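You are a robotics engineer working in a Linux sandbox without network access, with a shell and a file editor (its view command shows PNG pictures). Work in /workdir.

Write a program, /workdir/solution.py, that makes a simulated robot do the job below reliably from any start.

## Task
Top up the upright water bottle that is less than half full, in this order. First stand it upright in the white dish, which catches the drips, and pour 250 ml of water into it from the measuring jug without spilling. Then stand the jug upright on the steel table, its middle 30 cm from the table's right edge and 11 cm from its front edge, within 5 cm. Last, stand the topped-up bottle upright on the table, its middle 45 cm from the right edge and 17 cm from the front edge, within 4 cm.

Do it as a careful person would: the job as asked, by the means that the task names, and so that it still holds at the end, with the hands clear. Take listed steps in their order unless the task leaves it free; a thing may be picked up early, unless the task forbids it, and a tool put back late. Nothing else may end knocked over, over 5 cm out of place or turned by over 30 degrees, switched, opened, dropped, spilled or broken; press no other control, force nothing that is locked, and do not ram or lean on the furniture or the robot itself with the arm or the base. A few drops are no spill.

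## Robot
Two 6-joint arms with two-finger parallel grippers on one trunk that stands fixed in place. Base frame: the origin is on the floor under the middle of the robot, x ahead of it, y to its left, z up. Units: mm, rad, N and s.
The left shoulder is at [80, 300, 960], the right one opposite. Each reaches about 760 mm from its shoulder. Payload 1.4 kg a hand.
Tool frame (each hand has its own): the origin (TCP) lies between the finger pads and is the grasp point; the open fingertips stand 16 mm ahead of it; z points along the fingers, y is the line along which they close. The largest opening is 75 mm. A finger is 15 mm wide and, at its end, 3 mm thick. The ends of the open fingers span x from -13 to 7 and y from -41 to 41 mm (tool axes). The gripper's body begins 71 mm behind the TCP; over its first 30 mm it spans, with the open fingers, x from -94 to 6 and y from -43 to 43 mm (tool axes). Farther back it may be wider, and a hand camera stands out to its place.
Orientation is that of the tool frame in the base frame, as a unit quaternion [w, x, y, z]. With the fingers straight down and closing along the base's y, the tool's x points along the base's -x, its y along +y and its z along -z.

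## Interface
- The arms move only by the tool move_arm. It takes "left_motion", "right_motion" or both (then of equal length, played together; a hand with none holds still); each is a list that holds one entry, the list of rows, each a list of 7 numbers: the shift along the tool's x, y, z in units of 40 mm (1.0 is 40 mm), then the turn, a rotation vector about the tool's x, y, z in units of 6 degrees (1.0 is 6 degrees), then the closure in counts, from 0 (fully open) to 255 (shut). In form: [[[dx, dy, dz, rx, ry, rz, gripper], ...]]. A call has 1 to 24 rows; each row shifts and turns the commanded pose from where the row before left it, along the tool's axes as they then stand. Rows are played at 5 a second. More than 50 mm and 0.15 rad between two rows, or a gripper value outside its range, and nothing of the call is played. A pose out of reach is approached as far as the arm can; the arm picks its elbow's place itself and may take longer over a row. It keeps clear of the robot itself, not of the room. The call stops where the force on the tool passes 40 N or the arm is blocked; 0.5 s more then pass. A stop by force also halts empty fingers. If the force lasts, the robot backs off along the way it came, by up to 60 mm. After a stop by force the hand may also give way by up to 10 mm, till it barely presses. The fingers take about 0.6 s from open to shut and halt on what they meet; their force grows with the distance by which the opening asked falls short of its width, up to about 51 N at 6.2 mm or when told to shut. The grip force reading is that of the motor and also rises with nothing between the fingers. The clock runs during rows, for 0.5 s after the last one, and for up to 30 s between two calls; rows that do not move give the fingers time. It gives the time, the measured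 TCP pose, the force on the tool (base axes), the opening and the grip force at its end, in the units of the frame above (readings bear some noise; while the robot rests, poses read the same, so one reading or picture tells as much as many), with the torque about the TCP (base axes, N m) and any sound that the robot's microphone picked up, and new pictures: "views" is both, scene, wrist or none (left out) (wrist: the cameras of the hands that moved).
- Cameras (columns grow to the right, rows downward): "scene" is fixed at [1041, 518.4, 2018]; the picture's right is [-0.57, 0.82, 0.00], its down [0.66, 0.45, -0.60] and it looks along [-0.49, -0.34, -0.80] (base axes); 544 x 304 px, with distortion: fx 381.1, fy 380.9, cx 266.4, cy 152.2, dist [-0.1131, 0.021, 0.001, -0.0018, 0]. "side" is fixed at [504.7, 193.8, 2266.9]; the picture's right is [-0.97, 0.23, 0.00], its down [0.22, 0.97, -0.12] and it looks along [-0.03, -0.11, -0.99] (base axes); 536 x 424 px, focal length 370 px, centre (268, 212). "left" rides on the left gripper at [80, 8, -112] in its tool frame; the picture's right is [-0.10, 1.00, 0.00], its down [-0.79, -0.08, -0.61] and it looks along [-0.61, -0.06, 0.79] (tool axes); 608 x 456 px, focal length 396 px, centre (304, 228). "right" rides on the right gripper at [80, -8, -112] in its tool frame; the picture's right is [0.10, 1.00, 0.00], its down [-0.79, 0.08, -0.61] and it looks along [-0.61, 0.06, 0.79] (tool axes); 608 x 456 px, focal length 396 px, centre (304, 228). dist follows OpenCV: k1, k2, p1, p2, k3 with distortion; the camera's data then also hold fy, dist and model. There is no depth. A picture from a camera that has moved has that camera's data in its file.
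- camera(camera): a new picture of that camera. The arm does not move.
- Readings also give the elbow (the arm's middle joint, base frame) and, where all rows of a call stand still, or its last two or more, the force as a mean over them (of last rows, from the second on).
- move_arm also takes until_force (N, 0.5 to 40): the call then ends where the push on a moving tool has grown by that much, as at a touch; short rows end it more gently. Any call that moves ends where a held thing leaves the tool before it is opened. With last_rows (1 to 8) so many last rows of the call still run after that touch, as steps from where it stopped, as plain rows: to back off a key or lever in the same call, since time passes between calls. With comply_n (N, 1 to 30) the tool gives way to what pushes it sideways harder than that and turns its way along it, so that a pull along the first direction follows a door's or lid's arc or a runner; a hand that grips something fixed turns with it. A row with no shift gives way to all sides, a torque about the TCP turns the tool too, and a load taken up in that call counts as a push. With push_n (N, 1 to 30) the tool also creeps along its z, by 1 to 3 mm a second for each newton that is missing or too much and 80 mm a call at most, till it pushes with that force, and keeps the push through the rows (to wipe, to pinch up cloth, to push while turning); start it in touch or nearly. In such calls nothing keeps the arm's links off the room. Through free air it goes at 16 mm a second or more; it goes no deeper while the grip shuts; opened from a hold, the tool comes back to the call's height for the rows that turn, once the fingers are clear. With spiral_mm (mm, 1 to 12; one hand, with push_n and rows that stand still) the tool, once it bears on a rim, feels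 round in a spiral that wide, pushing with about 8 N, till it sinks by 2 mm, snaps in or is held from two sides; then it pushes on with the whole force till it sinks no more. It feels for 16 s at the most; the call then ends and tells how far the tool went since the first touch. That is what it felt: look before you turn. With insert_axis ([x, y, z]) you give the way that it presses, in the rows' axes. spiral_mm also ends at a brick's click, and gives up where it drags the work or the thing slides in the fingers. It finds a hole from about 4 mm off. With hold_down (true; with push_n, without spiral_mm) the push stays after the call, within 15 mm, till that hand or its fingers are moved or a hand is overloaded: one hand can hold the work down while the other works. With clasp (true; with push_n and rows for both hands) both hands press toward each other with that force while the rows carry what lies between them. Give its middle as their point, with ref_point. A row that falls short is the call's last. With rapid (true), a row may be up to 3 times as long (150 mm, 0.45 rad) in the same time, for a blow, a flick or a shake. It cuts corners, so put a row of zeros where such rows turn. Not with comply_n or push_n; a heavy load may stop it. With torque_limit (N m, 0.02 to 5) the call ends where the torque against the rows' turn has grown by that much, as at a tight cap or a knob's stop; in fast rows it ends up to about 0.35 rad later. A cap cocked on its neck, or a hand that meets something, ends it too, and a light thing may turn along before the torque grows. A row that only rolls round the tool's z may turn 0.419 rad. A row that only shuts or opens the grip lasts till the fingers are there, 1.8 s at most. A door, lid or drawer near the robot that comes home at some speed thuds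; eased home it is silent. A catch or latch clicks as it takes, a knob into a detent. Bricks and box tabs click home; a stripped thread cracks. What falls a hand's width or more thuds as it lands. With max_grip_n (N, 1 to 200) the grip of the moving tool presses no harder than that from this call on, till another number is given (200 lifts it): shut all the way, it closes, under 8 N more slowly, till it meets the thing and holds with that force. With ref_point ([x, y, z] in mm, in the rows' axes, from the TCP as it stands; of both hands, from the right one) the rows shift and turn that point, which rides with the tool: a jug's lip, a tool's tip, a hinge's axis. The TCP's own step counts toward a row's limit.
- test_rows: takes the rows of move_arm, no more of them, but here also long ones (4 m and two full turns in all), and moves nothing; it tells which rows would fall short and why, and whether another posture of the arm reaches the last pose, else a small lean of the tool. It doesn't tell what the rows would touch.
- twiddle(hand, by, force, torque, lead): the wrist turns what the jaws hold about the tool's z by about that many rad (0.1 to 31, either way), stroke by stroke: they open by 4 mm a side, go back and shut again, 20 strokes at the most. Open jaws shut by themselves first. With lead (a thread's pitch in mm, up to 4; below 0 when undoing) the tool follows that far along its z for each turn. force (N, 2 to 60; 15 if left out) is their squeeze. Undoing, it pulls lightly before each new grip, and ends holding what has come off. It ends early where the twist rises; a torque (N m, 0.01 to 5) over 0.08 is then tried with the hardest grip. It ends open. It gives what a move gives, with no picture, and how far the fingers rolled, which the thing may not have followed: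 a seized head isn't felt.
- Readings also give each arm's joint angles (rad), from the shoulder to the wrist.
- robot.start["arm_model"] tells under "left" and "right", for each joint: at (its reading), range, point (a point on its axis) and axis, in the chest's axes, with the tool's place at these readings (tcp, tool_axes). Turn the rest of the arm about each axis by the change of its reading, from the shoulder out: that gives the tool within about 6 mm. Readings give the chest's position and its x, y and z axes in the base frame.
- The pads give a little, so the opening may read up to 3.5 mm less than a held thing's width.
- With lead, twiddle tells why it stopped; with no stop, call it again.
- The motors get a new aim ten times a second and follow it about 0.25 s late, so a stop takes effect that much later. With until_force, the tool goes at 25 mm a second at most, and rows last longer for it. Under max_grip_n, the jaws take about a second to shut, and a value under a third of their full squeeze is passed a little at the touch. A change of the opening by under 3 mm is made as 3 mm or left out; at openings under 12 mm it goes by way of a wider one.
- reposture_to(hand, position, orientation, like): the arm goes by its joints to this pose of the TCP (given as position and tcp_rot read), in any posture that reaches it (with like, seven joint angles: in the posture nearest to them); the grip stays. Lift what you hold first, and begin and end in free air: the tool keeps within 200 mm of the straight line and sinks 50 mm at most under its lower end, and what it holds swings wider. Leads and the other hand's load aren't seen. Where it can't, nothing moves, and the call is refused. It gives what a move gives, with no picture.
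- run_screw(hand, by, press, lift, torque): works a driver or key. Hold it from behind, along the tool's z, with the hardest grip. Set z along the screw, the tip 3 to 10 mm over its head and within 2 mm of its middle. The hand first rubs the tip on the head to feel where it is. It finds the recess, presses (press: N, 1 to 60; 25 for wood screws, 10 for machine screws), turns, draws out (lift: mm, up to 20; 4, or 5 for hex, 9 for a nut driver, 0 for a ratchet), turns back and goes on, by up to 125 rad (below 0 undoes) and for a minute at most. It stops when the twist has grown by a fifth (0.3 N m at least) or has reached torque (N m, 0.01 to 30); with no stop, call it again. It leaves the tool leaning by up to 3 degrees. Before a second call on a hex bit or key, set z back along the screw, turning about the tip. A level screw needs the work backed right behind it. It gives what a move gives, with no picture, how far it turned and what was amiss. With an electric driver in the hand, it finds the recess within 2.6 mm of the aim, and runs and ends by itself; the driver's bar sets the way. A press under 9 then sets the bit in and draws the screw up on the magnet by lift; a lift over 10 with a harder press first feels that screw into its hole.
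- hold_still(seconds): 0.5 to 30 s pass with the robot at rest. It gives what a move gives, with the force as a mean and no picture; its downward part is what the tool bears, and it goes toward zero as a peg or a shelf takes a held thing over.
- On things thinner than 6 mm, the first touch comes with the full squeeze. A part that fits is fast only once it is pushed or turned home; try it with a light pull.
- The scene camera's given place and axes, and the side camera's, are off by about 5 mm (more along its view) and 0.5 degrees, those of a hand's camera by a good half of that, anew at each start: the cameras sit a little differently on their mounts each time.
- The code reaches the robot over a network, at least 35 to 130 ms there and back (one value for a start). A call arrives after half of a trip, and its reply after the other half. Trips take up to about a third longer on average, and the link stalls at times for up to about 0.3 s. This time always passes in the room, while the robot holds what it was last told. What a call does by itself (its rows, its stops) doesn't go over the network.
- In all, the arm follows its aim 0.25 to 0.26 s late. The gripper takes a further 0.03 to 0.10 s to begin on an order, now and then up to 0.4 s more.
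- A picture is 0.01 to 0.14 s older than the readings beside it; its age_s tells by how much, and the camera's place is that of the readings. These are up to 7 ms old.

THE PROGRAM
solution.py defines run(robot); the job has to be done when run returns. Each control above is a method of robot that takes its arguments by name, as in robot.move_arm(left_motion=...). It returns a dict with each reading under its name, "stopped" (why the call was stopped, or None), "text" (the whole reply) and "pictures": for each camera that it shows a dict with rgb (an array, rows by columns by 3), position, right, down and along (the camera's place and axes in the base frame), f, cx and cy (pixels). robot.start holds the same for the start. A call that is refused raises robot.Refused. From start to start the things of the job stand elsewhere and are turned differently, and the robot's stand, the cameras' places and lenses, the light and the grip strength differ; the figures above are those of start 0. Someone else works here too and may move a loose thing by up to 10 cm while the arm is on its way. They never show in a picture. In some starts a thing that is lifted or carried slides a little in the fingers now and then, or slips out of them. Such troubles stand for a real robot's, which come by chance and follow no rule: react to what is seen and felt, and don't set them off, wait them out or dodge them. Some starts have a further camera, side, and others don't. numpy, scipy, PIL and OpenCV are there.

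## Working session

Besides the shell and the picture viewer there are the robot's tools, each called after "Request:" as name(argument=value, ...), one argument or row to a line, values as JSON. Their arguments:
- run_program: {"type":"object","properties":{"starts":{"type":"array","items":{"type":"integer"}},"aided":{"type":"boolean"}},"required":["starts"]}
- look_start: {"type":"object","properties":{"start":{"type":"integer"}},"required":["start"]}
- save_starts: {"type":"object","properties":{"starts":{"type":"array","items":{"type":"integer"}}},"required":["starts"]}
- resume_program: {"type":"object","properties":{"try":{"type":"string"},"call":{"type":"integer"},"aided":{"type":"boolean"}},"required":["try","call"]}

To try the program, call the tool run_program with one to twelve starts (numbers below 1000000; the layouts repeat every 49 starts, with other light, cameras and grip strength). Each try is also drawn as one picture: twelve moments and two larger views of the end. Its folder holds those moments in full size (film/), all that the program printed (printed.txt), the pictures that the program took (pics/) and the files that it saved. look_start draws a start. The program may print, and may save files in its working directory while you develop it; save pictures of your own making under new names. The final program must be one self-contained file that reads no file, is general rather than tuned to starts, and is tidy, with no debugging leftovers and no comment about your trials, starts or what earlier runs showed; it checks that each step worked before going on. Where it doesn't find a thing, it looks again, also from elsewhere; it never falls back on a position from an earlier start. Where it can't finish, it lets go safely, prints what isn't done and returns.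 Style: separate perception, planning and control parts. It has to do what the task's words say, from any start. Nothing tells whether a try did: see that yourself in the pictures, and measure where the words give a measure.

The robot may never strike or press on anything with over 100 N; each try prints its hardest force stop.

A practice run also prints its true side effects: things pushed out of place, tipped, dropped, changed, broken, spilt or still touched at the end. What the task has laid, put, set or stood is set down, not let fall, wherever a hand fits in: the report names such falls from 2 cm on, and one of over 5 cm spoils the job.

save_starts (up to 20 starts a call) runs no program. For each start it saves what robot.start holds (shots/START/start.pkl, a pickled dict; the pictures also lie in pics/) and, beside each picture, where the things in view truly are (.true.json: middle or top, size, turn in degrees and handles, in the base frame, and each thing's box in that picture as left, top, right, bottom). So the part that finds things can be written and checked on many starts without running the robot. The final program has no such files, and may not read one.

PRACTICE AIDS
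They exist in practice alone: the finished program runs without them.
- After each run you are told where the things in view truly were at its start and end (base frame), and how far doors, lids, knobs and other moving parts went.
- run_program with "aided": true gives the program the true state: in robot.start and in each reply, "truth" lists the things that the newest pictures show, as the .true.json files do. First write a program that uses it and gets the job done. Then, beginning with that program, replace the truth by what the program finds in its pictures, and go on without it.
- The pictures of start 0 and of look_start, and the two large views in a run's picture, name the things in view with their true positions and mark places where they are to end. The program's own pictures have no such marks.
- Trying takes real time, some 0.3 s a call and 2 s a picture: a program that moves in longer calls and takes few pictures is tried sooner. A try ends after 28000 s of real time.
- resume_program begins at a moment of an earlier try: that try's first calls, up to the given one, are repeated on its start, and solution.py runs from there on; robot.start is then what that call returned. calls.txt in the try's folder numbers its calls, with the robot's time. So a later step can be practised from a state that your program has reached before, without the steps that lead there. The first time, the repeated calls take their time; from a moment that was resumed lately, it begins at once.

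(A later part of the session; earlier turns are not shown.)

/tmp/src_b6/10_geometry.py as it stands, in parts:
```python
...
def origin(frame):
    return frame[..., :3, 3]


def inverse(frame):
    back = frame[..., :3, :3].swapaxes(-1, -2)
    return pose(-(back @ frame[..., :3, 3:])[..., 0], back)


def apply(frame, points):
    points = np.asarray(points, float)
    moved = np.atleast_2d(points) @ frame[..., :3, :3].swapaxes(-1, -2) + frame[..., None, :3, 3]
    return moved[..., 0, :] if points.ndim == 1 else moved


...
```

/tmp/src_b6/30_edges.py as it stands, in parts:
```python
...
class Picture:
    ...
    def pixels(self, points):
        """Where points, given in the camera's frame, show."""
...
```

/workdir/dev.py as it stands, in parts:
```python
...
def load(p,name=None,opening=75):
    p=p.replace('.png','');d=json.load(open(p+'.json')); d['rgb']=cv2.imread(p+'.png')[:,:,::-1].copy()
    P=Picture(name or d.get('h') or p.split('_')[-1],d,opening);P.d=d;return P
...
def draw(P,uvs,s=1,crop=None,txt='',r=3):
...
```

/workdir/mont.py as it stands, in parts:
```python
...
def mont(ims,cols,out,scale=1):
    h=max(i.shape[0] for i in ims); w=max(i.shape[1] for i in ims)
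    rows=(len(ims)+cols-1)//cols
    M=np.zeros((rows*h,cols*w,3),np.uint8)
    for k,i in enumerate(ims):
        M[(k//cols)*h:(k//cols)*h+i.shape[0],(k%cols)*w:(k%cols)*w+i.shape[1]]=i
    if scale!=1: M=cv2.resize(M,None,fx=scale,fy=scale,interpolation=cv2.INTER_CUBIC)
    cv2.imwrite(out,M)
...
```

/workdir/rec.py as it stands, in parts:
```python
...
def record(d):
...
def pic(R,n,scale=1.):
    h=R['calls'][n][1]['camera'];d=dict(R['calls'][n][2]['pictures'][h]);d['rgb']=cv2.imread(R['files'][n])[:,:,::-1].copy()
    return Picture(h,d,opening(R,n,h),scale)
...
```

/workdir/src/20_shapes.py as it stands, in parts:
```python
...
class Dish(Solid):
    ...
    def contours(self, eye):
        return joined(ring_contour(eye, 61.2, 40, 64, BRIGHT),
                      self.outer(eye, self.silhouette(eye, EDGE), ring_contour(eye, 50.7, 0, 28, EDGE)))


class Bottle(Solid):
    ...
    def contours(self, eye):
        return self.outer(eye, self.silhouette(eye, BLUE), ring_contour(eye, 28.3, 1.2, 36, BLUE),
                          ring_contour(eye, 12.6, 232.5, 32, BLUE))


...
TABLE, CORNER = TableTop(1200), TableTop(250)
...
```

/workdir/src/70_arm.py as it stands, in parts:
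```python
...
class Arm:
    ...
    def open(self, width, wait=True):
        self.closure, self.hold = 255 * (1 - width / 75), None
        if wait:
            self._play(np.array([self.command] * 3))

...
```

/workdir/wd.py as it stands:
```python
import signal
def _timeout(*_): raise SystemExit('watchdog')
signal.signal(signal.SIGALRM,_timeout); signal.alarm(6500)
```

```bash
cd /workdir && cat src/00_head* src/50_world* && cat rec.py && cat devlog.py && cat build.sh
```

```text
"""Tops up the part-filled water bottle with 250 ml from the measuring jug.

Perception fits the contours of the dish, the bottle, the jug and the table to the pictures of
the hand cameras, and one filter estimates their places together with the errors of both arms.
Planning picks views, grips, places and routes from that estimate. Control moves the soft arms,
pours by the water level seen in the bottle, and checks each step before it takes the next.
Units: mm, rad, N, s and ml.
"""
from collections import Counter, namedtuple

import cv2
import numpy as np
from scipy.linalg import block_diag
from scipy.spatial.transform import Rotation

HANDS = ("left", "right")
AMOUNT = 250.0
JUG_GOAL, JUG_LEEWAY = np.array([110.0, 300.0, 0.0]), 50.0  # from the table's front right corner
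BOTTLE_GOAL, BOTTLE_LEEWAY = np.array([170.0, 450.0, 0.0]), 40.0
DISH_LEEWAY = 50.0
RANDOM = np.random.default_rng(0)


class Setback(Exception):
    """A step did not work out; the job looks again and plans anew."""


class Defeat(Setback):
    """A step did not work out, and another try could do harm."""


# ======================================================================================
# Perception: one estimate of the things' poses and of the errors of both arms
# ======================================================================================

TABLE_HEIGHT = 890.0


def variances(shift, turn):
    """The covariance of a pose from its standard deviations in mm and degrees."""
    return np.diag(np.r_[np.broadcast_to(shift, 3), rad(np.broadcast_to(turn, 3))] ** 2)


class Limb:
    """One arm: its readings, its load, and the errors of its base, joints, play and camera mount."""
    BASE, JOINTS, PLAY, MOUNT = (slice(k, k + 6) for k in range(0, 24, 6))
    PLAY_SPREAD = variances(2, 0.4)
    SPREAD = block_diag(variances(5, 0.5), np.diag(rad([0.8, 1, 1, 2.6, 2.3, 2.7]) ** 2), PLAY_SPREAD,
                        variances(2.5, 0.4))
    WRIST_DROOP, UNREAD_SAG = rad(1.5), 0.1
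    FINGER_BALLS = np.array([(0, 2, 7, 9), (-6, 5, -14, 16), (-20, 4, -46, 28)])  # x, y, z, radius
    HAND_BALLS = np.array([(-44, 0, -100, 58), (83, 0, -121, 30), (35, 0, -120, 30), (-43, 0, -165, 45)])

    def __init__(self, hand, start, block):
        self.hand, self.block = hand, block
        chest = pose(start["chest position"], nearest_rotation(np.transpose(start["chest axes"])))
        self.chain = Chain(start["arm_model"][hand], chest)
        self.shoulder = self.chain.points[0]
        self.error = np.zeros(24)
        self.error[self.JOINTS][3] = self.WRIST_DROOP
        self.weight, self.centre = 0.0, np.zeros(3)
        self.lead = 0.0  # of the command, to bear the weight
        self.read(start)
        self.lens = Picture(hand, start["pictures"][hand])
        self.mount = inverse(self.chain.forward(self.posture)[0]) @ self.lens.frame

    def read(self, reply):
        self.posture = np.array(reply[self.hand + "_joint angles"])[Chain.JOINTS]
        self.opening, self.squeeze = reply[self.hand + "_gripper_width"], reply[self.hand + "_finger_force"]

    def _part(self, which):
        return nudged(np.eye(4), self.error[which])

    def _base(self):
        return pose(self.shoulder) @ self._part(self.BASE) @ pose(-self.shoulder)

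    def _offsets(self, posture):
        sag = self.weight * self.chain.sag(posture, self.centre) if self.weight else 0
        return self.error[self.JOINTS] - self.UNREAD_SAG * sag

    def _forward(self, posture):
        posture = self.posture if posture is None else posture
        tool, points, axes = self.chain.forward(posture + self._offsets(posture))
        return self._base() @ tool @ self._part(self.PLAY), points, axes

    def tool(self, posture=None):
        """Where the tool truly is at a read posture, by default the present one."""
        return self._forward(posture)[0]

    def camera(self, posture=None):
        return self.tool(posture) @ self.mount @ self._part(self.MOUNT)

    def solve(self, tools):
        """The postures that have to be read for these true tool poses, and their misses."""
        postures, misses = self.chain.solve(inverse(self._base()) @ tools @ inverse(self._part(self.PLAY)))
        return postures - self._offsets(postures), misses

    def balls(self, posture=None, opening=None):
        """Balls that enclose the hand and the arm."""
        tool, points, _ = self._forward(posture)
        finger = self.FINGER_BALLS + (0, (self.opening if opening is None else opening) / 2, 0, 0)
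        hand = np.r_[finger, finger * (1, -1, 1, 1), self.HAND_BALLS]
        elbow, wrist = points[..., 2, :], points[..., 3, :]
        arm = [wrist + (elbow - wrist) * share for share in (0, 0.33, 0.67, 1)]
        return Balls(np.concatenate([apply(tool, hand[:, :3]), np.stack(arm, -2)], -2), np.r_[hand[:, 3], [48] * 4])

    def effects(self, on_camera):
        """How each error moves the tool, or the camera, along the room's axes."""
        tool, points, axes = self._forward(None)
        return np.c_[adjoint(pose(self.shoulder)), np.c_[np.cross(points, axes), axes].T, adjoint(tool),
                     adjoint(self.camera()) * on_camera]


class Thing:
    """A thing's frame is given in the room, or in the tool of the limb that holds it."""

    def __init__(self, name, shape, block):
        self.name, self.shape, self.block = name, shape, block
        self.frame, self.holder = np.eye(4), None
        self.found = self.sure = False
        self.first_eye = None  # from where it was found, till a look from elsewhere confirms it

    @property
    def pose(self):
        return self.holder.tool() @ self.frame if self.holder else self.frame

    @property
    def spot(self):
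        return origin(self.pose)

    def sighted(self, eye, anew):
        if anew and not self.holder:
            self.found, self.sure, self.first_eye = True, False, eye
        elif self.shape is not BARE_JUG and (self.first_eye is None or norm(eye - self.first_eye) > 80):
            self.sure, self.first_eye = True, None

    def slide(self, size):
        """The covariance of a held thing's slide, which turns it about the fingers."""
        lever = adjoint(inverse(self.frame))
        return size ** 2 * lever @ variances((2.5, 0.5, 2.5), (0.6, 2.2, 2)) @ lever.T


class World:
    """An extended Kalman filter over the errors of the limbs and the poses of the things."""

    def __init__(self, start):
        self.limbs = {hand: Limb(hand, start, slice(24 * k, 24 * k + 24)) for k, hand in enumerate(HANDS)}
        shapes = {"table": TABLE, "dish": DISH, "bottle": BOTTLE, "jug": BARE_JUG}
        self.table, self.dish, self.bottle, self.jug = (
            Thing(name, shapes[name], slice(48 + 6 * k, 54 + 6 * k)) for k, name in enumerate(shapes))
        self.loose = [self.dish, self.bottle, self.jug]
        self.spread = block_diag(Limb.SPREAD, Limb.SPREAD, np.eye(24))
        self.clock = start["clock"]
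        self.place(self.table, pose((475, -530, TABLE_HEIGHT)), variances((80, 80, 0.2), (0.02, 0.02, 0.1)))
        self.table.found = False

    def other(self, limb):
        return next(other for other in self.limbs.values() if other is not limb)

    def held_by(self, limb):
        return next((thing for thing in self.loose if thing.holder is limb), None)

    def read(self, reply):
        """Takes new readings. As an arm moves, its play changes and its load may shift."""
        self.clock = reply["clock"]
        for limb in self.limbs.values():
            before = limb.posture
            limb.read(reply)
            kept = np.exp(-norm(limb.posture - before) / 0.7)
            play = np.arange(len(self.spread))[limb.block][Limb.PLAY]
            limb.error[Limb.PLAY] *= kept
            self.spread[play] *= kept
            self.spread[:, play] *= kept
            self.spread[np.ix_(play, play)] += (1 - kept ** 2) * Limb.PLAY_SPREAD
            if self.held_by(limb):
                self.loosen(self.held_by(limb), (1 - kept) * self.held_by(limb).slide(0.7))

    def loosen(self, thing, spread):
        self.spread[thing.block, thing.block] += spread

    def place(self, thing, frame, spread, holder=None):
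        """Sets a thing's pose anew, with no ties to the other estimates."""
        thing.frame, thing.holder, thing.found, thing.sure = frame, holder, True, holder is not None
        self.spread[thing.block], self.spread[:, thing.block] = 0, 0
        self.loosen(thing, spread)

    def stand(self, thing, spot, yaw, deviation):
        """Notes that a thing stands near this spot: on the table, or the bottle in the dish."""
        height = TABLE_HEIGHT + (DISH.FLOOR[2] if thing is self.bottle and self.over_dish(spot) else 0)
        self.place(thing, standing((spot[0], spot[1], height), yaw), variances(
            (deviation, deviation, 0.7), (0.3, 0.3, 0.5 if thing.shape.ROUND else min(deviation, 15))))

    def turn(self, thing, yaw, deviation):
        """Notes how a standing thing is turned."""
        change = standing((0, 0, 0), yaw - yaw_of(thing.frame))
        thing.frame = thing.frame @ change
        self.spread[thing.block] = adjoint(change).T @ self.spread[thing.block]
        self.spread[:, thing.block] = self.spread[:, thing.block] @ adjoint(change)
        self.loosen(thing, variances(0, (0, 0, deviation)))

    def attach(self, thing, limb, seat):
        """Notes that the fingers have shut on a thing, and have turned and centred it as at the seat,
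        which is a pose of the tool in the thing's frame."""
        tool = limb.tool()
        turn = bearing(tool[:3, 1]) - bearing((thing.pose @ seat)[:3, 1])
        frame = inverse(tool) @ standing(origin(tool), turn) @ shifted(thing.pose, -origin(tool))
        self.place(thing, shifted(frame, apply(frame, origin(seat)) * (0, -1, 0)), variances(0.5, 0.5), limb)
        self.loosen(thing, thing.slide(1))

    def over_dish(self, spot):
        return self.dish.found and apart(spot, self.dish.spot) < DISH.SLACK + 12

    def expectation(self, limb, thing):
        """The thing's pose in the limb's camera, and how each error changes it."""
        effects = np.zeros((6, len(self.spread)))
        effects[:, limb.block] -= limb.effects(on_camera=True)
        if thing.holder:
            effects[:, thing.holder.block] += thing.holder.effects(on_camera=False)
        effects = adjoint(inverse(thing.pose)) @ effects
        effects[:, thing.block] = np.eye(6)
        return inverse(limb.camera()) @ thing.pose, effects

    def forecast(self, limb, thing):
        """The thing's pose in the limb's camera, with its covariance."""
        frame, effects = self.expectation(limb, thing)
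        return frame, effects @ self.spread @ effects.T + self._fit_spread(thing, frame)

    def _fit_spread(self, thing, frame, share=1.0):
        """The errors that all of a fit's points have in common; the distance is told by the size."""
        if thing is self.table:
            return variances(0.7, 0.15)
        spread = variances(0.5, (0.5, 0.5, 0.8 if thing.holder else 2.0))
        sight = origin(inverse(frame)) * 0.006 / max(share, 0.4) ** 2
        spread[:3, :3] += np.outer(sight, sight)
        return spread

    def absorb(self, limb, thing, fit):
        total = np.zeros(len(self.spread))
        for _ in range(3):
            frame, effects = self.expectation(limb, thing)
            spread = effects @ self.spread @ effects.T + self._fit_spread(thing, frame, fit.share)
            gain = self.spread @ effects.T @ np.linalg.inv(np.eye(6) + fit.information @ spread)
            change = gain @ (fit.pull + fit.information @ (step_between(frame, fit.frame) + effects @ total)) - total
            total += change
            for each in self.limbs.values():
                each.error += change[each.block]
            for each in [self.table, *self.loose]:
                each.frame = nudged(each.frame, change[each.block])
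        self.spread -= gain @ fit.information @ effects @ self.spread
        self.spread = (self.spread + self.spread.T) / 2


from dev import *
def record(d):
    f=open(f'{d}/rec.pkl','rb');R=dict(start=pickle.load(f),calls={},est={},dir=d)
    while True:
        try:e=pickle.load(f)
        except EOFError:break
        if e[0]=='call':R['calls'][e[1]]=e[2:]
        if e[0]=='est':R['est'][e[1]]=dict(e[3],hand=e[2],where=e[3]['where'].replace('_track<_close_in','_approach').replace('_track<_look','_look'))
    fs=[f for f in sorted(glob.glob(f'{d}/pics/*.png'),key=lambda f:int(os.path.basename(f).split('_')[0])) if not os.path.basename(f).startswith('000')]
    R['files']=dict(zip([n for n,c in R['calls'].items() if c[0]=='camera'],fs))
    return R
def opening(R,n,h):
    for k in range(n,0,-1):
        r=R['calls'][k][2]
        if h+'_gripper_width' in r:return r[h+'_gripper_width']
    return 75
def pic(R,n,scale=1.):
    h=R['calls'][n][1]['camera'];d=dict(R['calls'][n][2]['pictures'][h]);d['rgb']=cv2.imread(R['files'][n])[:,:,::-1].copy()
    return Picture(h,d,opening(R,n,h),scale)
def truth(R,n):
    return {t['name']:t for t in R['calls'][n][2].get('truth') or []}
def overlay(R,n,s=1,crop=None,marks=True,r=3):
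    P=pic(R,n);E=R['est'][n];C=inverse(E['cam']);uvs=[]
    for name,sh in (('bottle',BOTTLE),('dish',DISH),('jug',BARE_JUG if E['bare'] else JUG)):
        if name in E['poses'] and marks:
            F=C@E['poses'][name];p=apply(F,sh.contours(origin(inverse(F)))[0]);uvs.append(P.pixels(p[p[:,2]>30])[::2])
        else:uvs.append([])
    if 'bottle' in E['poses'] and E['level'] and marks:uvs.append(P.pixels(Gauge()._edges(C@E['poses']['bottle'])[int(E['level']-12)][[0,1,2,26,27,28]]))
    return draw(P,uvs,s,crop,f"{R['dir'][-7:]} {n} {E['hand'][0]} {E['where'].split('<')[1] if '<' in E['where'] else ''} lv{E['level']}",r)
if __name__=='__main__':
    a=sys.argv[1:];d=glob.glob(f'runs/{a[0]}')[0];R=record(d);ns=[]
    for x in a[2:]:
        if '-' in x:
            lo,hi,*st=map(int,x.split('-'));ns+=[n for n in R['est'] if lo<=n<=hi][::st[0] if st else 1]
        elif x.isdigit():ns.append(int(x))
    cols=int(a[1]);mont([overlay(R,n,marks='raw' not in a) for n in ns],cols,'v/a.png',min(1,1824/608/cols))

# ---- dev logging
import pickle as _pk,time as _tm,traceback as _tb,sys as _sys
np.set_printoptions(precision=1,suppress=True,linewidth=200)
def _true(ths):
    T={}
    for t in ths or []:
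        n=t['name']
        if n=='measuring jug':T['jug']=(np.array(t['centre'])+14.7*heading(rad(t['yaw']+180)),t['yaw']+180,t.get('tilt'))
        if n=='part-filled water bottle':T['bottle']=(np.array(t['centre']),0,t.get('tilt'))
        if n=='dish':T['dish']=(np.array(t.get('top',t.get('centre'))),t.get('yaw',0),t.get('tilt'))
    return T
class Recorder:
    def __init__(s,robot):
        s.robot,s.start,s.Refused,s.n,s.t0=robot,robot.start,robot.Refused,0,_tm.time();s.f=open('rec.pkl','wb');s.log=open('log.txt','w');s.job=None;s.truth={};s.pending=None
        _pk.dump(robot.start,s.f)
    def say(s,*a):
        print(f'{s.n:3d} {s.job.world.clock if s.job else 0:6.1f} {_tm.time()-s.t0:5.0f}s',*a,file=s.log,flush=True)
    def flush(s):
        if s.pending is None or not s.job:return
        w=s.job.world;hand,n,where=s.pending;s.pending=None;g=s.job.gauge
        _pk.dump(('est',n,hand,dict(cam=w.limbs[hand].camera(),poses={t.name:t.pose for t in [w.table,*w.loose] if t.found},bare=w.jug.shape is BARE_JUG,level=g.level,where=where,clock=w.clock)),s.f);s.f.flush()
        out=[]
        for t in w.loose:
            if t.found:
                c=apply(t.pose,(0,0,{'jug':72,'bottle':117,'dish':4}[t.name]));e=''
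                if t.name in s.truth:
                    p,y,tl=s.truth[t.name];e=f' err{(c-p).round()}'+(f' dyaw{np.degrees(wrap(yaw_of(t.pose)-rad(y))):.0f}' if t.name=='jug' else '')+(f' tilt{np.degrees(tilt_of(t.pose)):.0f}/{tl}' if t.holder else '')
                out.append(f"{t.name}{'' if t.sure else '?'}{'*' if t.holder else ''}{t.spot.round()}{e}")
        s.say('  pic',hand[0],where,' '.join(out),f'lv{g.level or 0:.0f}')
    def __getattr__(s,name):
        def call(**kw):
            s.flush();s.n+=1
            try:r=getattr(s.robot,name)(**kw)
            except s.Refused as e:
                s.n-=1;_pk.dump(('refused',s.n,name,kw,str(e)),s.f);s.say('REFUSED',name,e);raise
            lean={k:({h:{a:b for a,b in d.items() if a!='rgb'} for h,d in v.items()} if k=='pictures' and v else v) for k,v in r.items()}
            _pk.dump(('call',s.n,name,kw,lean),s.f);s.f.flush()
            if name=='camera':
                s.truth=_true(r.get('truth'));s.pending=(kw['camera'],s.n,'<'.join(f.name for f in _tb.extract_stack()[-3:-7:-1]))
            elif s.job:
                h=kw.get('hand') or ('left' if 'left_motion' in kw else 'right');rows=len(kw[h+'_motion'][0]) if h+'_motion' in kw else 'rep'
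                l=s.job.world.limbs[h];a=s.job.hands.arms[l];q=np.array(r[h+'_joint angles'])[Chain.JOINTS]
                miss=origin(l.chain.forward(q)[0])-origin(l.chain.forward(a.goal)[0])
                snd=[x for x in r.get('text','').split('\n') if 'sound' in x.lower() or 'hear' in x.lower()]
                s.say(' ',h[0],rows,'<'.join(f.name for f in _tb.extract_stack()[-4:-8:-1]),f"miss{miss.round()} dq{np.degrees(q-a.goal)} w{r[h+'_gripper_width']} g{r[h+'_finger_force']} F{np.round(r[h+'_force'])} W{l.weight:.1f} lead{l.lead:.0f}",r['stopped'] or '',*snd)
            return r
        return call
def _trace(R,cls,names):
    for n in names.split():
        def g(self,*a,_f=getattr(cls,n),_n=n,**k):
            R.flush();R.say(_n.upper())
            try:return _f(self,*a,**k)
            except Exception as e:
                R.flush();R.say('RAISED',repr(e),'<'.join(f.name for f in _tb.extract_tb(e.__traceback__)[::-1]));raise
        g.__name__=n;setattr(cls,n,g)
def run(robot):
    Job.MOST_TRIES=3
    R=Recorder(robot);R.job=job=Job(R)
    d=_true(robot.start.get('truth')).get('dish')
    for k,code in VARIANTS.items():
        if d and np.abs(d[0][:2]-k).max()<3:exec(code);print('VARIANT',code);R.say('VARIANT',code)
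    _trace(R,Job,'find_table find_things stand_bottle_in_dish stand_bottle_on_table move_dish turn_jug take_jug pour stand_jug free_hands');_trace(R,Pour,'_stream _pause')
    def nxt(_f=job.next_step):return _f() if job.world.clock<430 else print('dev clock limit')
    job.next_step=nxt
    def absorb(limb,thing,fit,_f=job.world.absorb):
        R.say(f'     fit {thing.name} {fit.score:.2f} sh{fit.share:.2f} su{fit.surprise:.1f}');_f(limb,thing,fit)
    job.world.absorb=absorb
    def look(self,_f=Pour._look):
        m=_f(self);R.say(f'   POUR tilt {np.degrees(self.tilt):.1f}/{np.degrees(tilt_of(self.jug.pose)):.1f} dry {self.transfer.faint_looks} water {self.transfer.held:.0f} poured {self.gauge.poured:.0f} flow {self.transfer.flow:.1f} lip',standing((0,0,0),-self.azimuth)[:3,:3]@(apply(self.jug.pose,JUG.LIP)-apply(self.bottle.pose,BOTTLE.MOUTH)));return m
    Pour._look=look
    try:
        job.run()
        if EXTRA:
            R.say('EXTRA');w=job.world;l=w.limbs['right']
            job.hands.view(l,[apply(w.jug.pose,JUG.skin)],lambda e:((e[:,2]-1090)/60)**2);job.lookout.look(l,[w.jug])
            l=w.limbs['left'];job.hands.view(l,[apply(w.dish.pose,DISH.skin)],lambda e:(norm(e-w.dish.spot-(-40,0,210))/100)**2);job.lookout.look(l,[w.dish])
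    except Exception:_tb.print_exc(limit=-4,file=_sys.stdout)
    finally:R.flush();R.say('END');print(f'clock {job.world.clock:.0f} real {_tm.time()-R.t0:.0f}')
EXTRA=True

VARIANTS={}
#!/bin/bash
# ./build.sh [extra dev files]  -> solution.py ; with no args the final file
cd /workdir
if [ $# -eq 0 ]; then cat src/*.py > solution.py; else cat wd.py src/*.py "$@" > solution.py; fi
python3 -m py_compile solution.py && wc -l solution.py
```

```bash
cd /workdir && cat src/80_skills* src/70_arm*
```

```text
# ======================================================================================
# Control: looking, taking, carrying and putting down
# ======================================================================================

class Hands:
    """The two arms at work: one handles a thing while the other one's camera watches."""
    LEAST_SQUEEZE = 8.0

    def __init__(self, robot, world):
        self.world = world
        self.lookout, self.scout, self.handler = Lookout(robot, world), Scout(world), Handler(world)
        self.arms = {limb: Arm(robot, world, limb) for limb in world.limbs.values()}
        self.grips = {}  # of the limbs whose fingers are at a thing
        self.sources = {}  # the poses from which the things in the air were lifted
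        self.blind_spots = []  # from where the thing that is to be taken did not show

    # ----- empty hands

    def rise(self):
        """Brings both hands up from beside the table's front edge."""
        for limb, arm in self.arms.items():
            tool = limb.chain.forward(limb.posture)[0]
            raised = pose(origin(tool) + (-20, 0, 200), rotation((0, -0.6, 0)) @ tool[:3, :3])
            arm.travel(limb.chain.solve(line_between(tool, raised, 6))[0])

    def go(self, limb, posture, opening=75.0):
        if norm(posture - limb.posture) < 0.02:
            return
        route = self.scout.route(Room(self.world, limb), limb.posture, posture, opening)
        if route is None:
            raise Setback(f"there is no free way for the {limb.hand} hand")
        self.arms[limb].open(opening, wait=False)
        self.arms[limb].travel(route)

    def view(self, limb, sights, liking=from_above, shunned=()):
        self.go(limb, self.scout.view(Room(self.world, limb), sights, liking, shunned))

    def watch(self, limb, tools, places, sights=None, liking=from_above, shunned=()):
        """Takes the other hand to a view of the places, (thing, pose) pairs, and out of the way of
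        this limb, whose tool is to pass these poses."""
        watcher = self.world.other(limb)
        room = Room(self.world, watcher, places=places, postures=np.r_[[limb.posture], limb.solve(np.array(tools))[0]])
        sights = sights or [apply(frame, thing.shape.skin) for thing, frame in places]
        self.go(watcher, self.scout.view(room, sights, liking, shunned))

    def seek(self, thing):
        """Makes sure of a thing's pose, looking from up to four places."""
        near = min(self.world.limbs.values(), key=lambda limb: apart(limb.shoulder, thing.spot))
        shunned = [] if thing.first_eye is None else [thing.first_eye]
        for limb in (near, self.world.other(near)) * 2:
            self.view(limb, [apply(thing.pose, thing.shape.skin)], shunned=shunned)
            self.lookout.look(limb, self.world.loose)
            if thing.sure:
                return
            shunned.append(origin(limb.camera()))
        thing.found = False
        raise Setback(f"the {thing.name} is not to be seen")

    # ----- taking and letting go

    def take(self, limb, thing, grip, later=(), near=()):
        """Grips a thing and tells where it stood. It is to pass the later poses; the near things are
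        kept in view as well."""
        arm, planned = self.arms[limb], thing.pose
        self.watch(limb, [planned @ grip.stand_off] + [frame @ grip.seat for frame in (planned, *later)],
                   [(thing, frame) for frame in (planned, *later)] + [(other, other.pose) for other in near],
                   shunned=self.blind_spots)
        self.go(limb, limb.solve(thing.pose @ grip.stand_off)[0], grip.opening)
        if not self._sight(limb, thing, planned):
            thing.sure = False
            self.blind_spots.append(origin(self.world.other(limb).camera()))
            raise Setback(f"the {thing.name} is not where it was")
        self.grips[limb] = grip
        arm.take_up(0.7)
        arm.open(grip.opening, wait=False)
        arm.move(thing.pose @ np.array([grip.stand_off, grip.frame]), STEADY)
        self._sight(limb, thing, planned)
        arm.take_up(0.7)
        arm.move(thing.pose @ grip.frame, GENTLE)
        arm.settle(3)
        arm.shut(grip.force)
        if not self.holds(limb):
            thing.sure = False
            raise Setback(f"the fingers missed the {thing.name}")
        stood, self.blind_spots = thing.spot, []
        self.world.attach(thing, limb, grip.seat)
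        limb.centre = apply(thing.frame, Handler.CENTRES[thing.name])
        return stood

    def _sight(self, limb, thing, planned):
        """Looks by both cameras whether a thing has left the planned pose. Tells whether one of them saw it."""
        watched = self.lookout.look(self.world.other(limb), [thing])
        step = step_between(planned, thing.pose)
        if not thing.sure or norm(step[:3]) > 25 or not thing.shape.ROUND and abs(step[5]) > rad(15):
            raise Setback(f"the {thing.name} has been moved")
        return bool(self.lookout.glance(limb, thing) or watched)

    def holds(self, limb):
        narrowest, widest = self.grips[limb].widths
        return narrowest <= limb.opening <= widest and limb.squeeze > self.LEAST_SQUEEZE

    def let_go(self, limb):
        """Takes the load off the arm, opens the fingers and draws them back."""
        arm, grip, thing = self.arms[limb], self.grips[limb], self.world.held_by(limb)
        if limb.weight:
            arm.follow(arm.goal[None], STEADY, 0.0)
        if thing:
            self.world.stand(thing, thing.spot, yaw_of(thing.pose), 8)
            self.sources.pop(thing, None)
        arm.open(grip.opening)
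        del self.grips[limb]
        arm.move(limb.tool(arm.goal) @ inverse(grip.frame) @ grip.stand_off, STEADY)

    # ----- held things

    def lift(self, thing, weight, over=None):
        """Takes up a thing's weight, of which a guess is given, and raises it; over a spot, if one is given."""
        arm, frame = self.arms[thing.holder], standing(thing.spot, yaw_of(thing.pose))
        self.sources[thing] = frame = shifted(frame, 0 if over is None else (over - thing.spot) * (1, 1, 0))
        arm.hold = thing.holder.opening
        arm.follow(arm.goal[None], STEADY, weight)
        self.lead(thing, shifted(frame, np.outer((10, LIFT[thing.name]), UP)))
        arm.settle(10, origin(thing.frame), rounds=2)
        self.world.loosen(thing, thing.slide(1))
        self.check(thing)

    def check(self, thing, *near):
        """Makes sure of the hold, and looks how the thing sits in the fingers. Tells which things were seen."""
        if not self.holds(thing.holder):
            raise Setback(f"the {thing.name} has slipped out")
        return self.lookout.look(self.world.other(thing.holder), [*near, thing])

    def confirm(self, thing, frame, *near):
        """Like check, but looks from other places till the thing, which is to go to this pose, and the
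        near ones are all seen."""
        limb, shunned, missed = thing.holder, [], {thing, *near}
        for count in range(4):
            if count:
                shunned.append(origin(self.world.other(limb).camera()))
                places = [(thing, frame)] + [(each, each.pose) for each in (thing, *near)]
                self.watch(limb, [frame @ inverse(thing.frame), frame @ self.grips[limb].stand_off], places,
                           shunned=shunned)
            missed -= {each for each in self.check(thing, *near) if each.sure}
            if not missed:
                return
        for each in near:
            each.sure = False
        raise Setback(f"the {missed.pop().name} is not to be seen")

    def lead(self, thing, frames, pace=STEADY, weight=None):
        """Takes a held thing on straight lines through these poses."""
        self.arms[thing.holder].move(frames @ inverse(thing.frame), pace, weight)

    def carry(self, thing, frame):
        limb = thing.holder
        self.lead(thing, self.handler.carry_route(thing, limb.tool(self.arms[limb].goal) @ thing.frame, frame))
        self.arms[limb].settle(5, origin(thing.frame), rounds=2)

    def hover(self, thing, place, *near):
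        """Brings a held thing upright above the pose that place() gives by the newest pictures."""
        for _ in range(4):
            self.carry(thing, shifted(place(), UP * LIFT[thing.name]))
            self.confirm(thing, place(), *near)
            if apart(thing.spot, origin(place())) < 8 and tilt_of(thing.pose) < rad(3.5):
                return
        raise Setback(f"the {thing.name} can't be brought over its place")

    def put(self, thing, frame):
        """Sets a held thing down from above and lets go of it, unless it comes to rest too high."""
        limb, arm, weight = thing.holder, self.arms[thing.holder], thing.holder.weight
        if norm(thing.spot - origin(frame)) > 18:
            self.lead(thing, shifted(frame, UP * 10))
        self.lead(thing, frame, GENTLE)
        arm.follow(arm.goal[None], STEADY, 0.0)
        if thing.spot[2] - origin(frame)[2] > 20 and arm.hold:
            self.lead(thing, shifted(frame, UP * LIFT[thing.name]), weight=weight)
            raise Setback(f"something is under the {thing.name}")
        self.let_go(limb)

    def free(self, limb):
        """Puts what the limb has lifted back where it was, and clears the hand."""
        arm, thing = self.arms[limb], self.world.held_by(limb)
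        lifted = thing in self.sources and limb.weight
        if lifted and not self.holds(limb) and limb.opening > self.grips[limb].widths[0]:
            arm.follow(arm.goal[None], STEADY)  # the fingers are still shutting, and may catch it
        if lifted and self.holds(limb):
            frame = self.sources[thing]
            if apart(thing.spot, origin(frame)) > 10:
                raised = shifted(frame, UP * LIFT[thing.name])
                self.lead(thing, shifted(thing.pose, UP * max(origin(raised)[2] - thing.spot[2], 0)))
                self.carry(thing, raised)
            self.put(thing, frame)
        elif limb in self.grips:
            arm.follow(limb.posture[None], STEADY, 0.0)
            self.let_go(limb)


# ======================================================================================
# Control: the motion of one soft arm
# ======================================================================================

Pace = namedtuple("Pace", "shift turn")  # for each row
BRISK, STEADY, GENTLE = Pace(42, 0.13), Pace(18, 0.07), Pace(9, 0.04)
LADEN, STRIDING = Pace(24, 0.07), Pace(90, 0.3)  # for each reposture


class Arm:
    """Leads a limb through wanted postures. Its command runs ahead of them by the sag under the
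    load and by a trim that makes up for friction."""
    LARGEST_LEAD = 38.0  # move_arm takes a command far ahead of the tool for a blocked arm
    SLIDE = 0.09  # a sudden change of the opening by this share tells that the load has slid

    def __init__(self, robot, world, limb):
        self.robot, self.world, self.limb = robot, world, limb
        self.goal = self.command = limb.posture
        self.trim = np.zeros(6)
        self.closure = 0.0
        self.hold = None  # the opening that bears a lifted thing, as long as that has not slid
        self.adrift = False  # after a stop, the robot's own command is not known

    def follow(self, postures, pace, weight=None):
        """Goes through the postures, while the borne weight changes evenly to the given one."""
        limb, chain = self.limb, self.limb.chain
        weights = np.linspace(limb.weight, limb.weight if weight is None else weight, len(postures) + 1)[1:]
        if weights[-1] < limb.weight:
            trims = self.trim * (weights / limb.weight)[:, None]
        else:
            trims = np.tile(self.trim, (len(postures), 1))
        commands = postures + weights[:, None] * chain.sag(postures, limb.centre) + trims
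        commands = np.r_[[self.command], np.clip(commands, chain.low, chain.high - 0.01)]
        leads = norm(origin(chain.forward(commands[1:])[0]) - origin(chain.forward(postures)[0]))
        by_rows = max(leads.max(), self.world.other(limb).lead) < self.LARGEST_LEAD
        if self.adrift:
            self.adrift = False
            self._reposture(self.command)
        self.goal, self.trim, limb.weight, limb.lead = postures[-1], trims[-1], weights[-1], leads[-1]
        if by_rows:
            self._play(self._spaced(commands, pace, ease=True))
        else:
            for command in self._spaced(commands, LADEN if limb.weight else STRIDING, ease=False)[1:]:
                self._reposture(command)

    def move(self, tools, pace, weight=None):
        """Takes the tool on straight lines through these true poses."""
        corners = np.r_[[self.limb.tool(self.goal)], np.reshape(tools, (-1, 4, 4))]
        count = int(norm(np.diff(origin(corners), axis=0)).max() / 20) + 2
        before, self.limb.weight = self.limb.weight, self.limb.weight if weight is None else weight
        postures, misses = self.limb.solve(line_between(corners[:-1], corners[1:], count).reshape(-1, 4, 4))
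        self.limb.weight = before
        if misses.max() > 8 or self.limb.chain.margin(postures).min() < -0.2:
            raise Setback(f"the {self.limb.hand} hand can't get there")
        self.follow(postures, pace, weight)

    def travel(self, postures):
        self.trim = np.zeros(6)
        self.follow(postures, BRISK)

    def miss(self, point=(0, 0, 0)):
        """How far a point of the tool lies off its wanted place."""
        return apply(self.limb.tool(), point) - apply(self.limb.tool(self.goal), point)

    def take_up(self, share):
        """Adds a share of the joints' lag to the trim."""
        self.trim = np.clip(self.trim + share * (self.goal - self.limb.posture), -0.12, 0.12)

    def settle(self, tolerance, point=(0, 0, 0), rounds=3):
        for _ in range(rounds):
            if norm(self.miss(point)) < tolerance:
                return
            self.take_up(0.7)
            self.follow(self.goal[None], STEADY)

    def open(self, width, wait=True):
        self.closure, self.hold = 255 * (1 - width / 75), None
        if wait:
            self._play(np.array([self.command] * 3))

    def shut(self, force):
        self.closure = 255.0
        self._play(np.array([self.command] * 6), max_grip_n=force)

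    def _spaced(self, commands, pace, ease):
        """The way through the commands, cut into steps that keep the pace."""
        def at(places):
            return np.stack([np.interp(places, np.arange(len(commands)), joint) for joint in commands.T], 1)

        places = np.linspace(0, len(commands) - 1, 40 + 4 * len(commands))
        tools = self.limb.chain.forward(at(places))[0]
        steps = step_between(tools[:-1], tools[1:])
        effort = np.r_[0, np.cumsum(np.maximum(norm(steps[:, :3]) / pace.shift, norm(steps[:, 3:]) / pace.turn) + 1e-9)]
        count = int(np.ceil(effort[-1]))
        sizes = np.r_[0.5, np.ones(count - 1), 0.5] if ease and effort[-1] > 0.5 else np.ones(count)
        return at(np.interp(np.r_[0, np.cumsum(sizes)] * effort[-1] / sizes.sum(), effort, places))

    def _play(self, commands, **options):
        tools = self.limb.chain.forward(commands)[0]
        rows = step_between(tools[:-1], tools[1:]) / np.repeat([40, rad(6)], 3)
        rows = np.c_[rows, np.full(len(rows), self.closure)].tolist()
        for first in range(0, len(rows), 24):
            motion = {self.limb.hand + "_motion": [rows[first:first + 24]]}
            self._done(self.robot.move_arm(**motion, **options), commands[min(first + 24, len(rows))])

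    def _reposture(self, command):
        tool = self.limb.chain.forward(command)[0]
        self._done(self.robot.reposture_to(
            hand=self.limb.hand, position=origin(tool).tolist(), like=np.insert(command, 2, 0).tolist(),
            orientation=np.roll(Rotation.from_matrix(tool[:3, :3]).as_quat(), 1).tolist()), command)

    def _done(self, reply, command):
        self.world.read(reply)
        slid = self.hold and abs(self.limb.opening / self.hold - 1) > self.SLIDE
        self.command, self.hold = command, self.limb.opening if self.hold and not slid else None
        if reply["stopped"]:
            self.goal = self.command = self.limb.posture
            self.trim, self.limb.lead, self.adrift = np.zeros(6), 0.0, True
            raise Setback(f"the {self.limb.hand} arm stopped: {reply['stopped']}")
        if slid:
            self.goal = self.limb.posture
            raise Setback(f"the load has slid in the {self.limb.hand} hand")
```

```bash
cd /workdir && export OMP_NUM_THREADS=1 OPENBLAS_NUM_THREADS=1 && cat > t79.py <<'E'
from rec import *
# first pictures with the top two candidates
res={**pickle.load(open('/tmp/tab0.pkl','rb')),**pickle.load(open('/tmp/tab1.pkl','rb'))}
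ims=[]
for a in sys.argv[1:]:
    d=[k for k in res if k.endswith(a)][0];R=record(d);k,fs=res[d];P=pic(R,k);uvs=[]
    for f in fs[:2]:
        F=f[0];p=apply(F,CORNER.contours(origin(inverse(F)))[0]);uvs.append(P.pixels(p[p[:,2]>30])[::3])
    ims.append(draw(P,uvs,1.4,txt=a,r=3))
mont(ims,2,'v/a.png',1)
E
timeout 200 python3 t79.py start201 start184 start61 start177; ls runs | tail -60 | tr '\n' ' '
```

```text
017_start28 017_start35 017_start5 017_start6 018_start1 018_start14 018_start23 018_start28 018_start35 018_start50 018_start6 018_start77 019_start14 019_start21 019_start23 019_start28 019_start35 019_start5 019_start50 019_start6 020_start11 020_start19 020_start24 020_start25 020_start36 020_start38 020_start55 020_start9 021_start49 021_start51 021_start52 021_start53 021_start56 021_start57 021_start59 021_start61 022_start111 022_start113 022_start114 022_start115 022_start116 022_start118 022_start120 022_start124 023_start174 023_start176 023_start177 023_start178 023_start179 023_start180 023_start181 023_start184 024_start201 024_start210 024_start214 024_start219 024_start224 024_start225 024_start228 024_start231 
```

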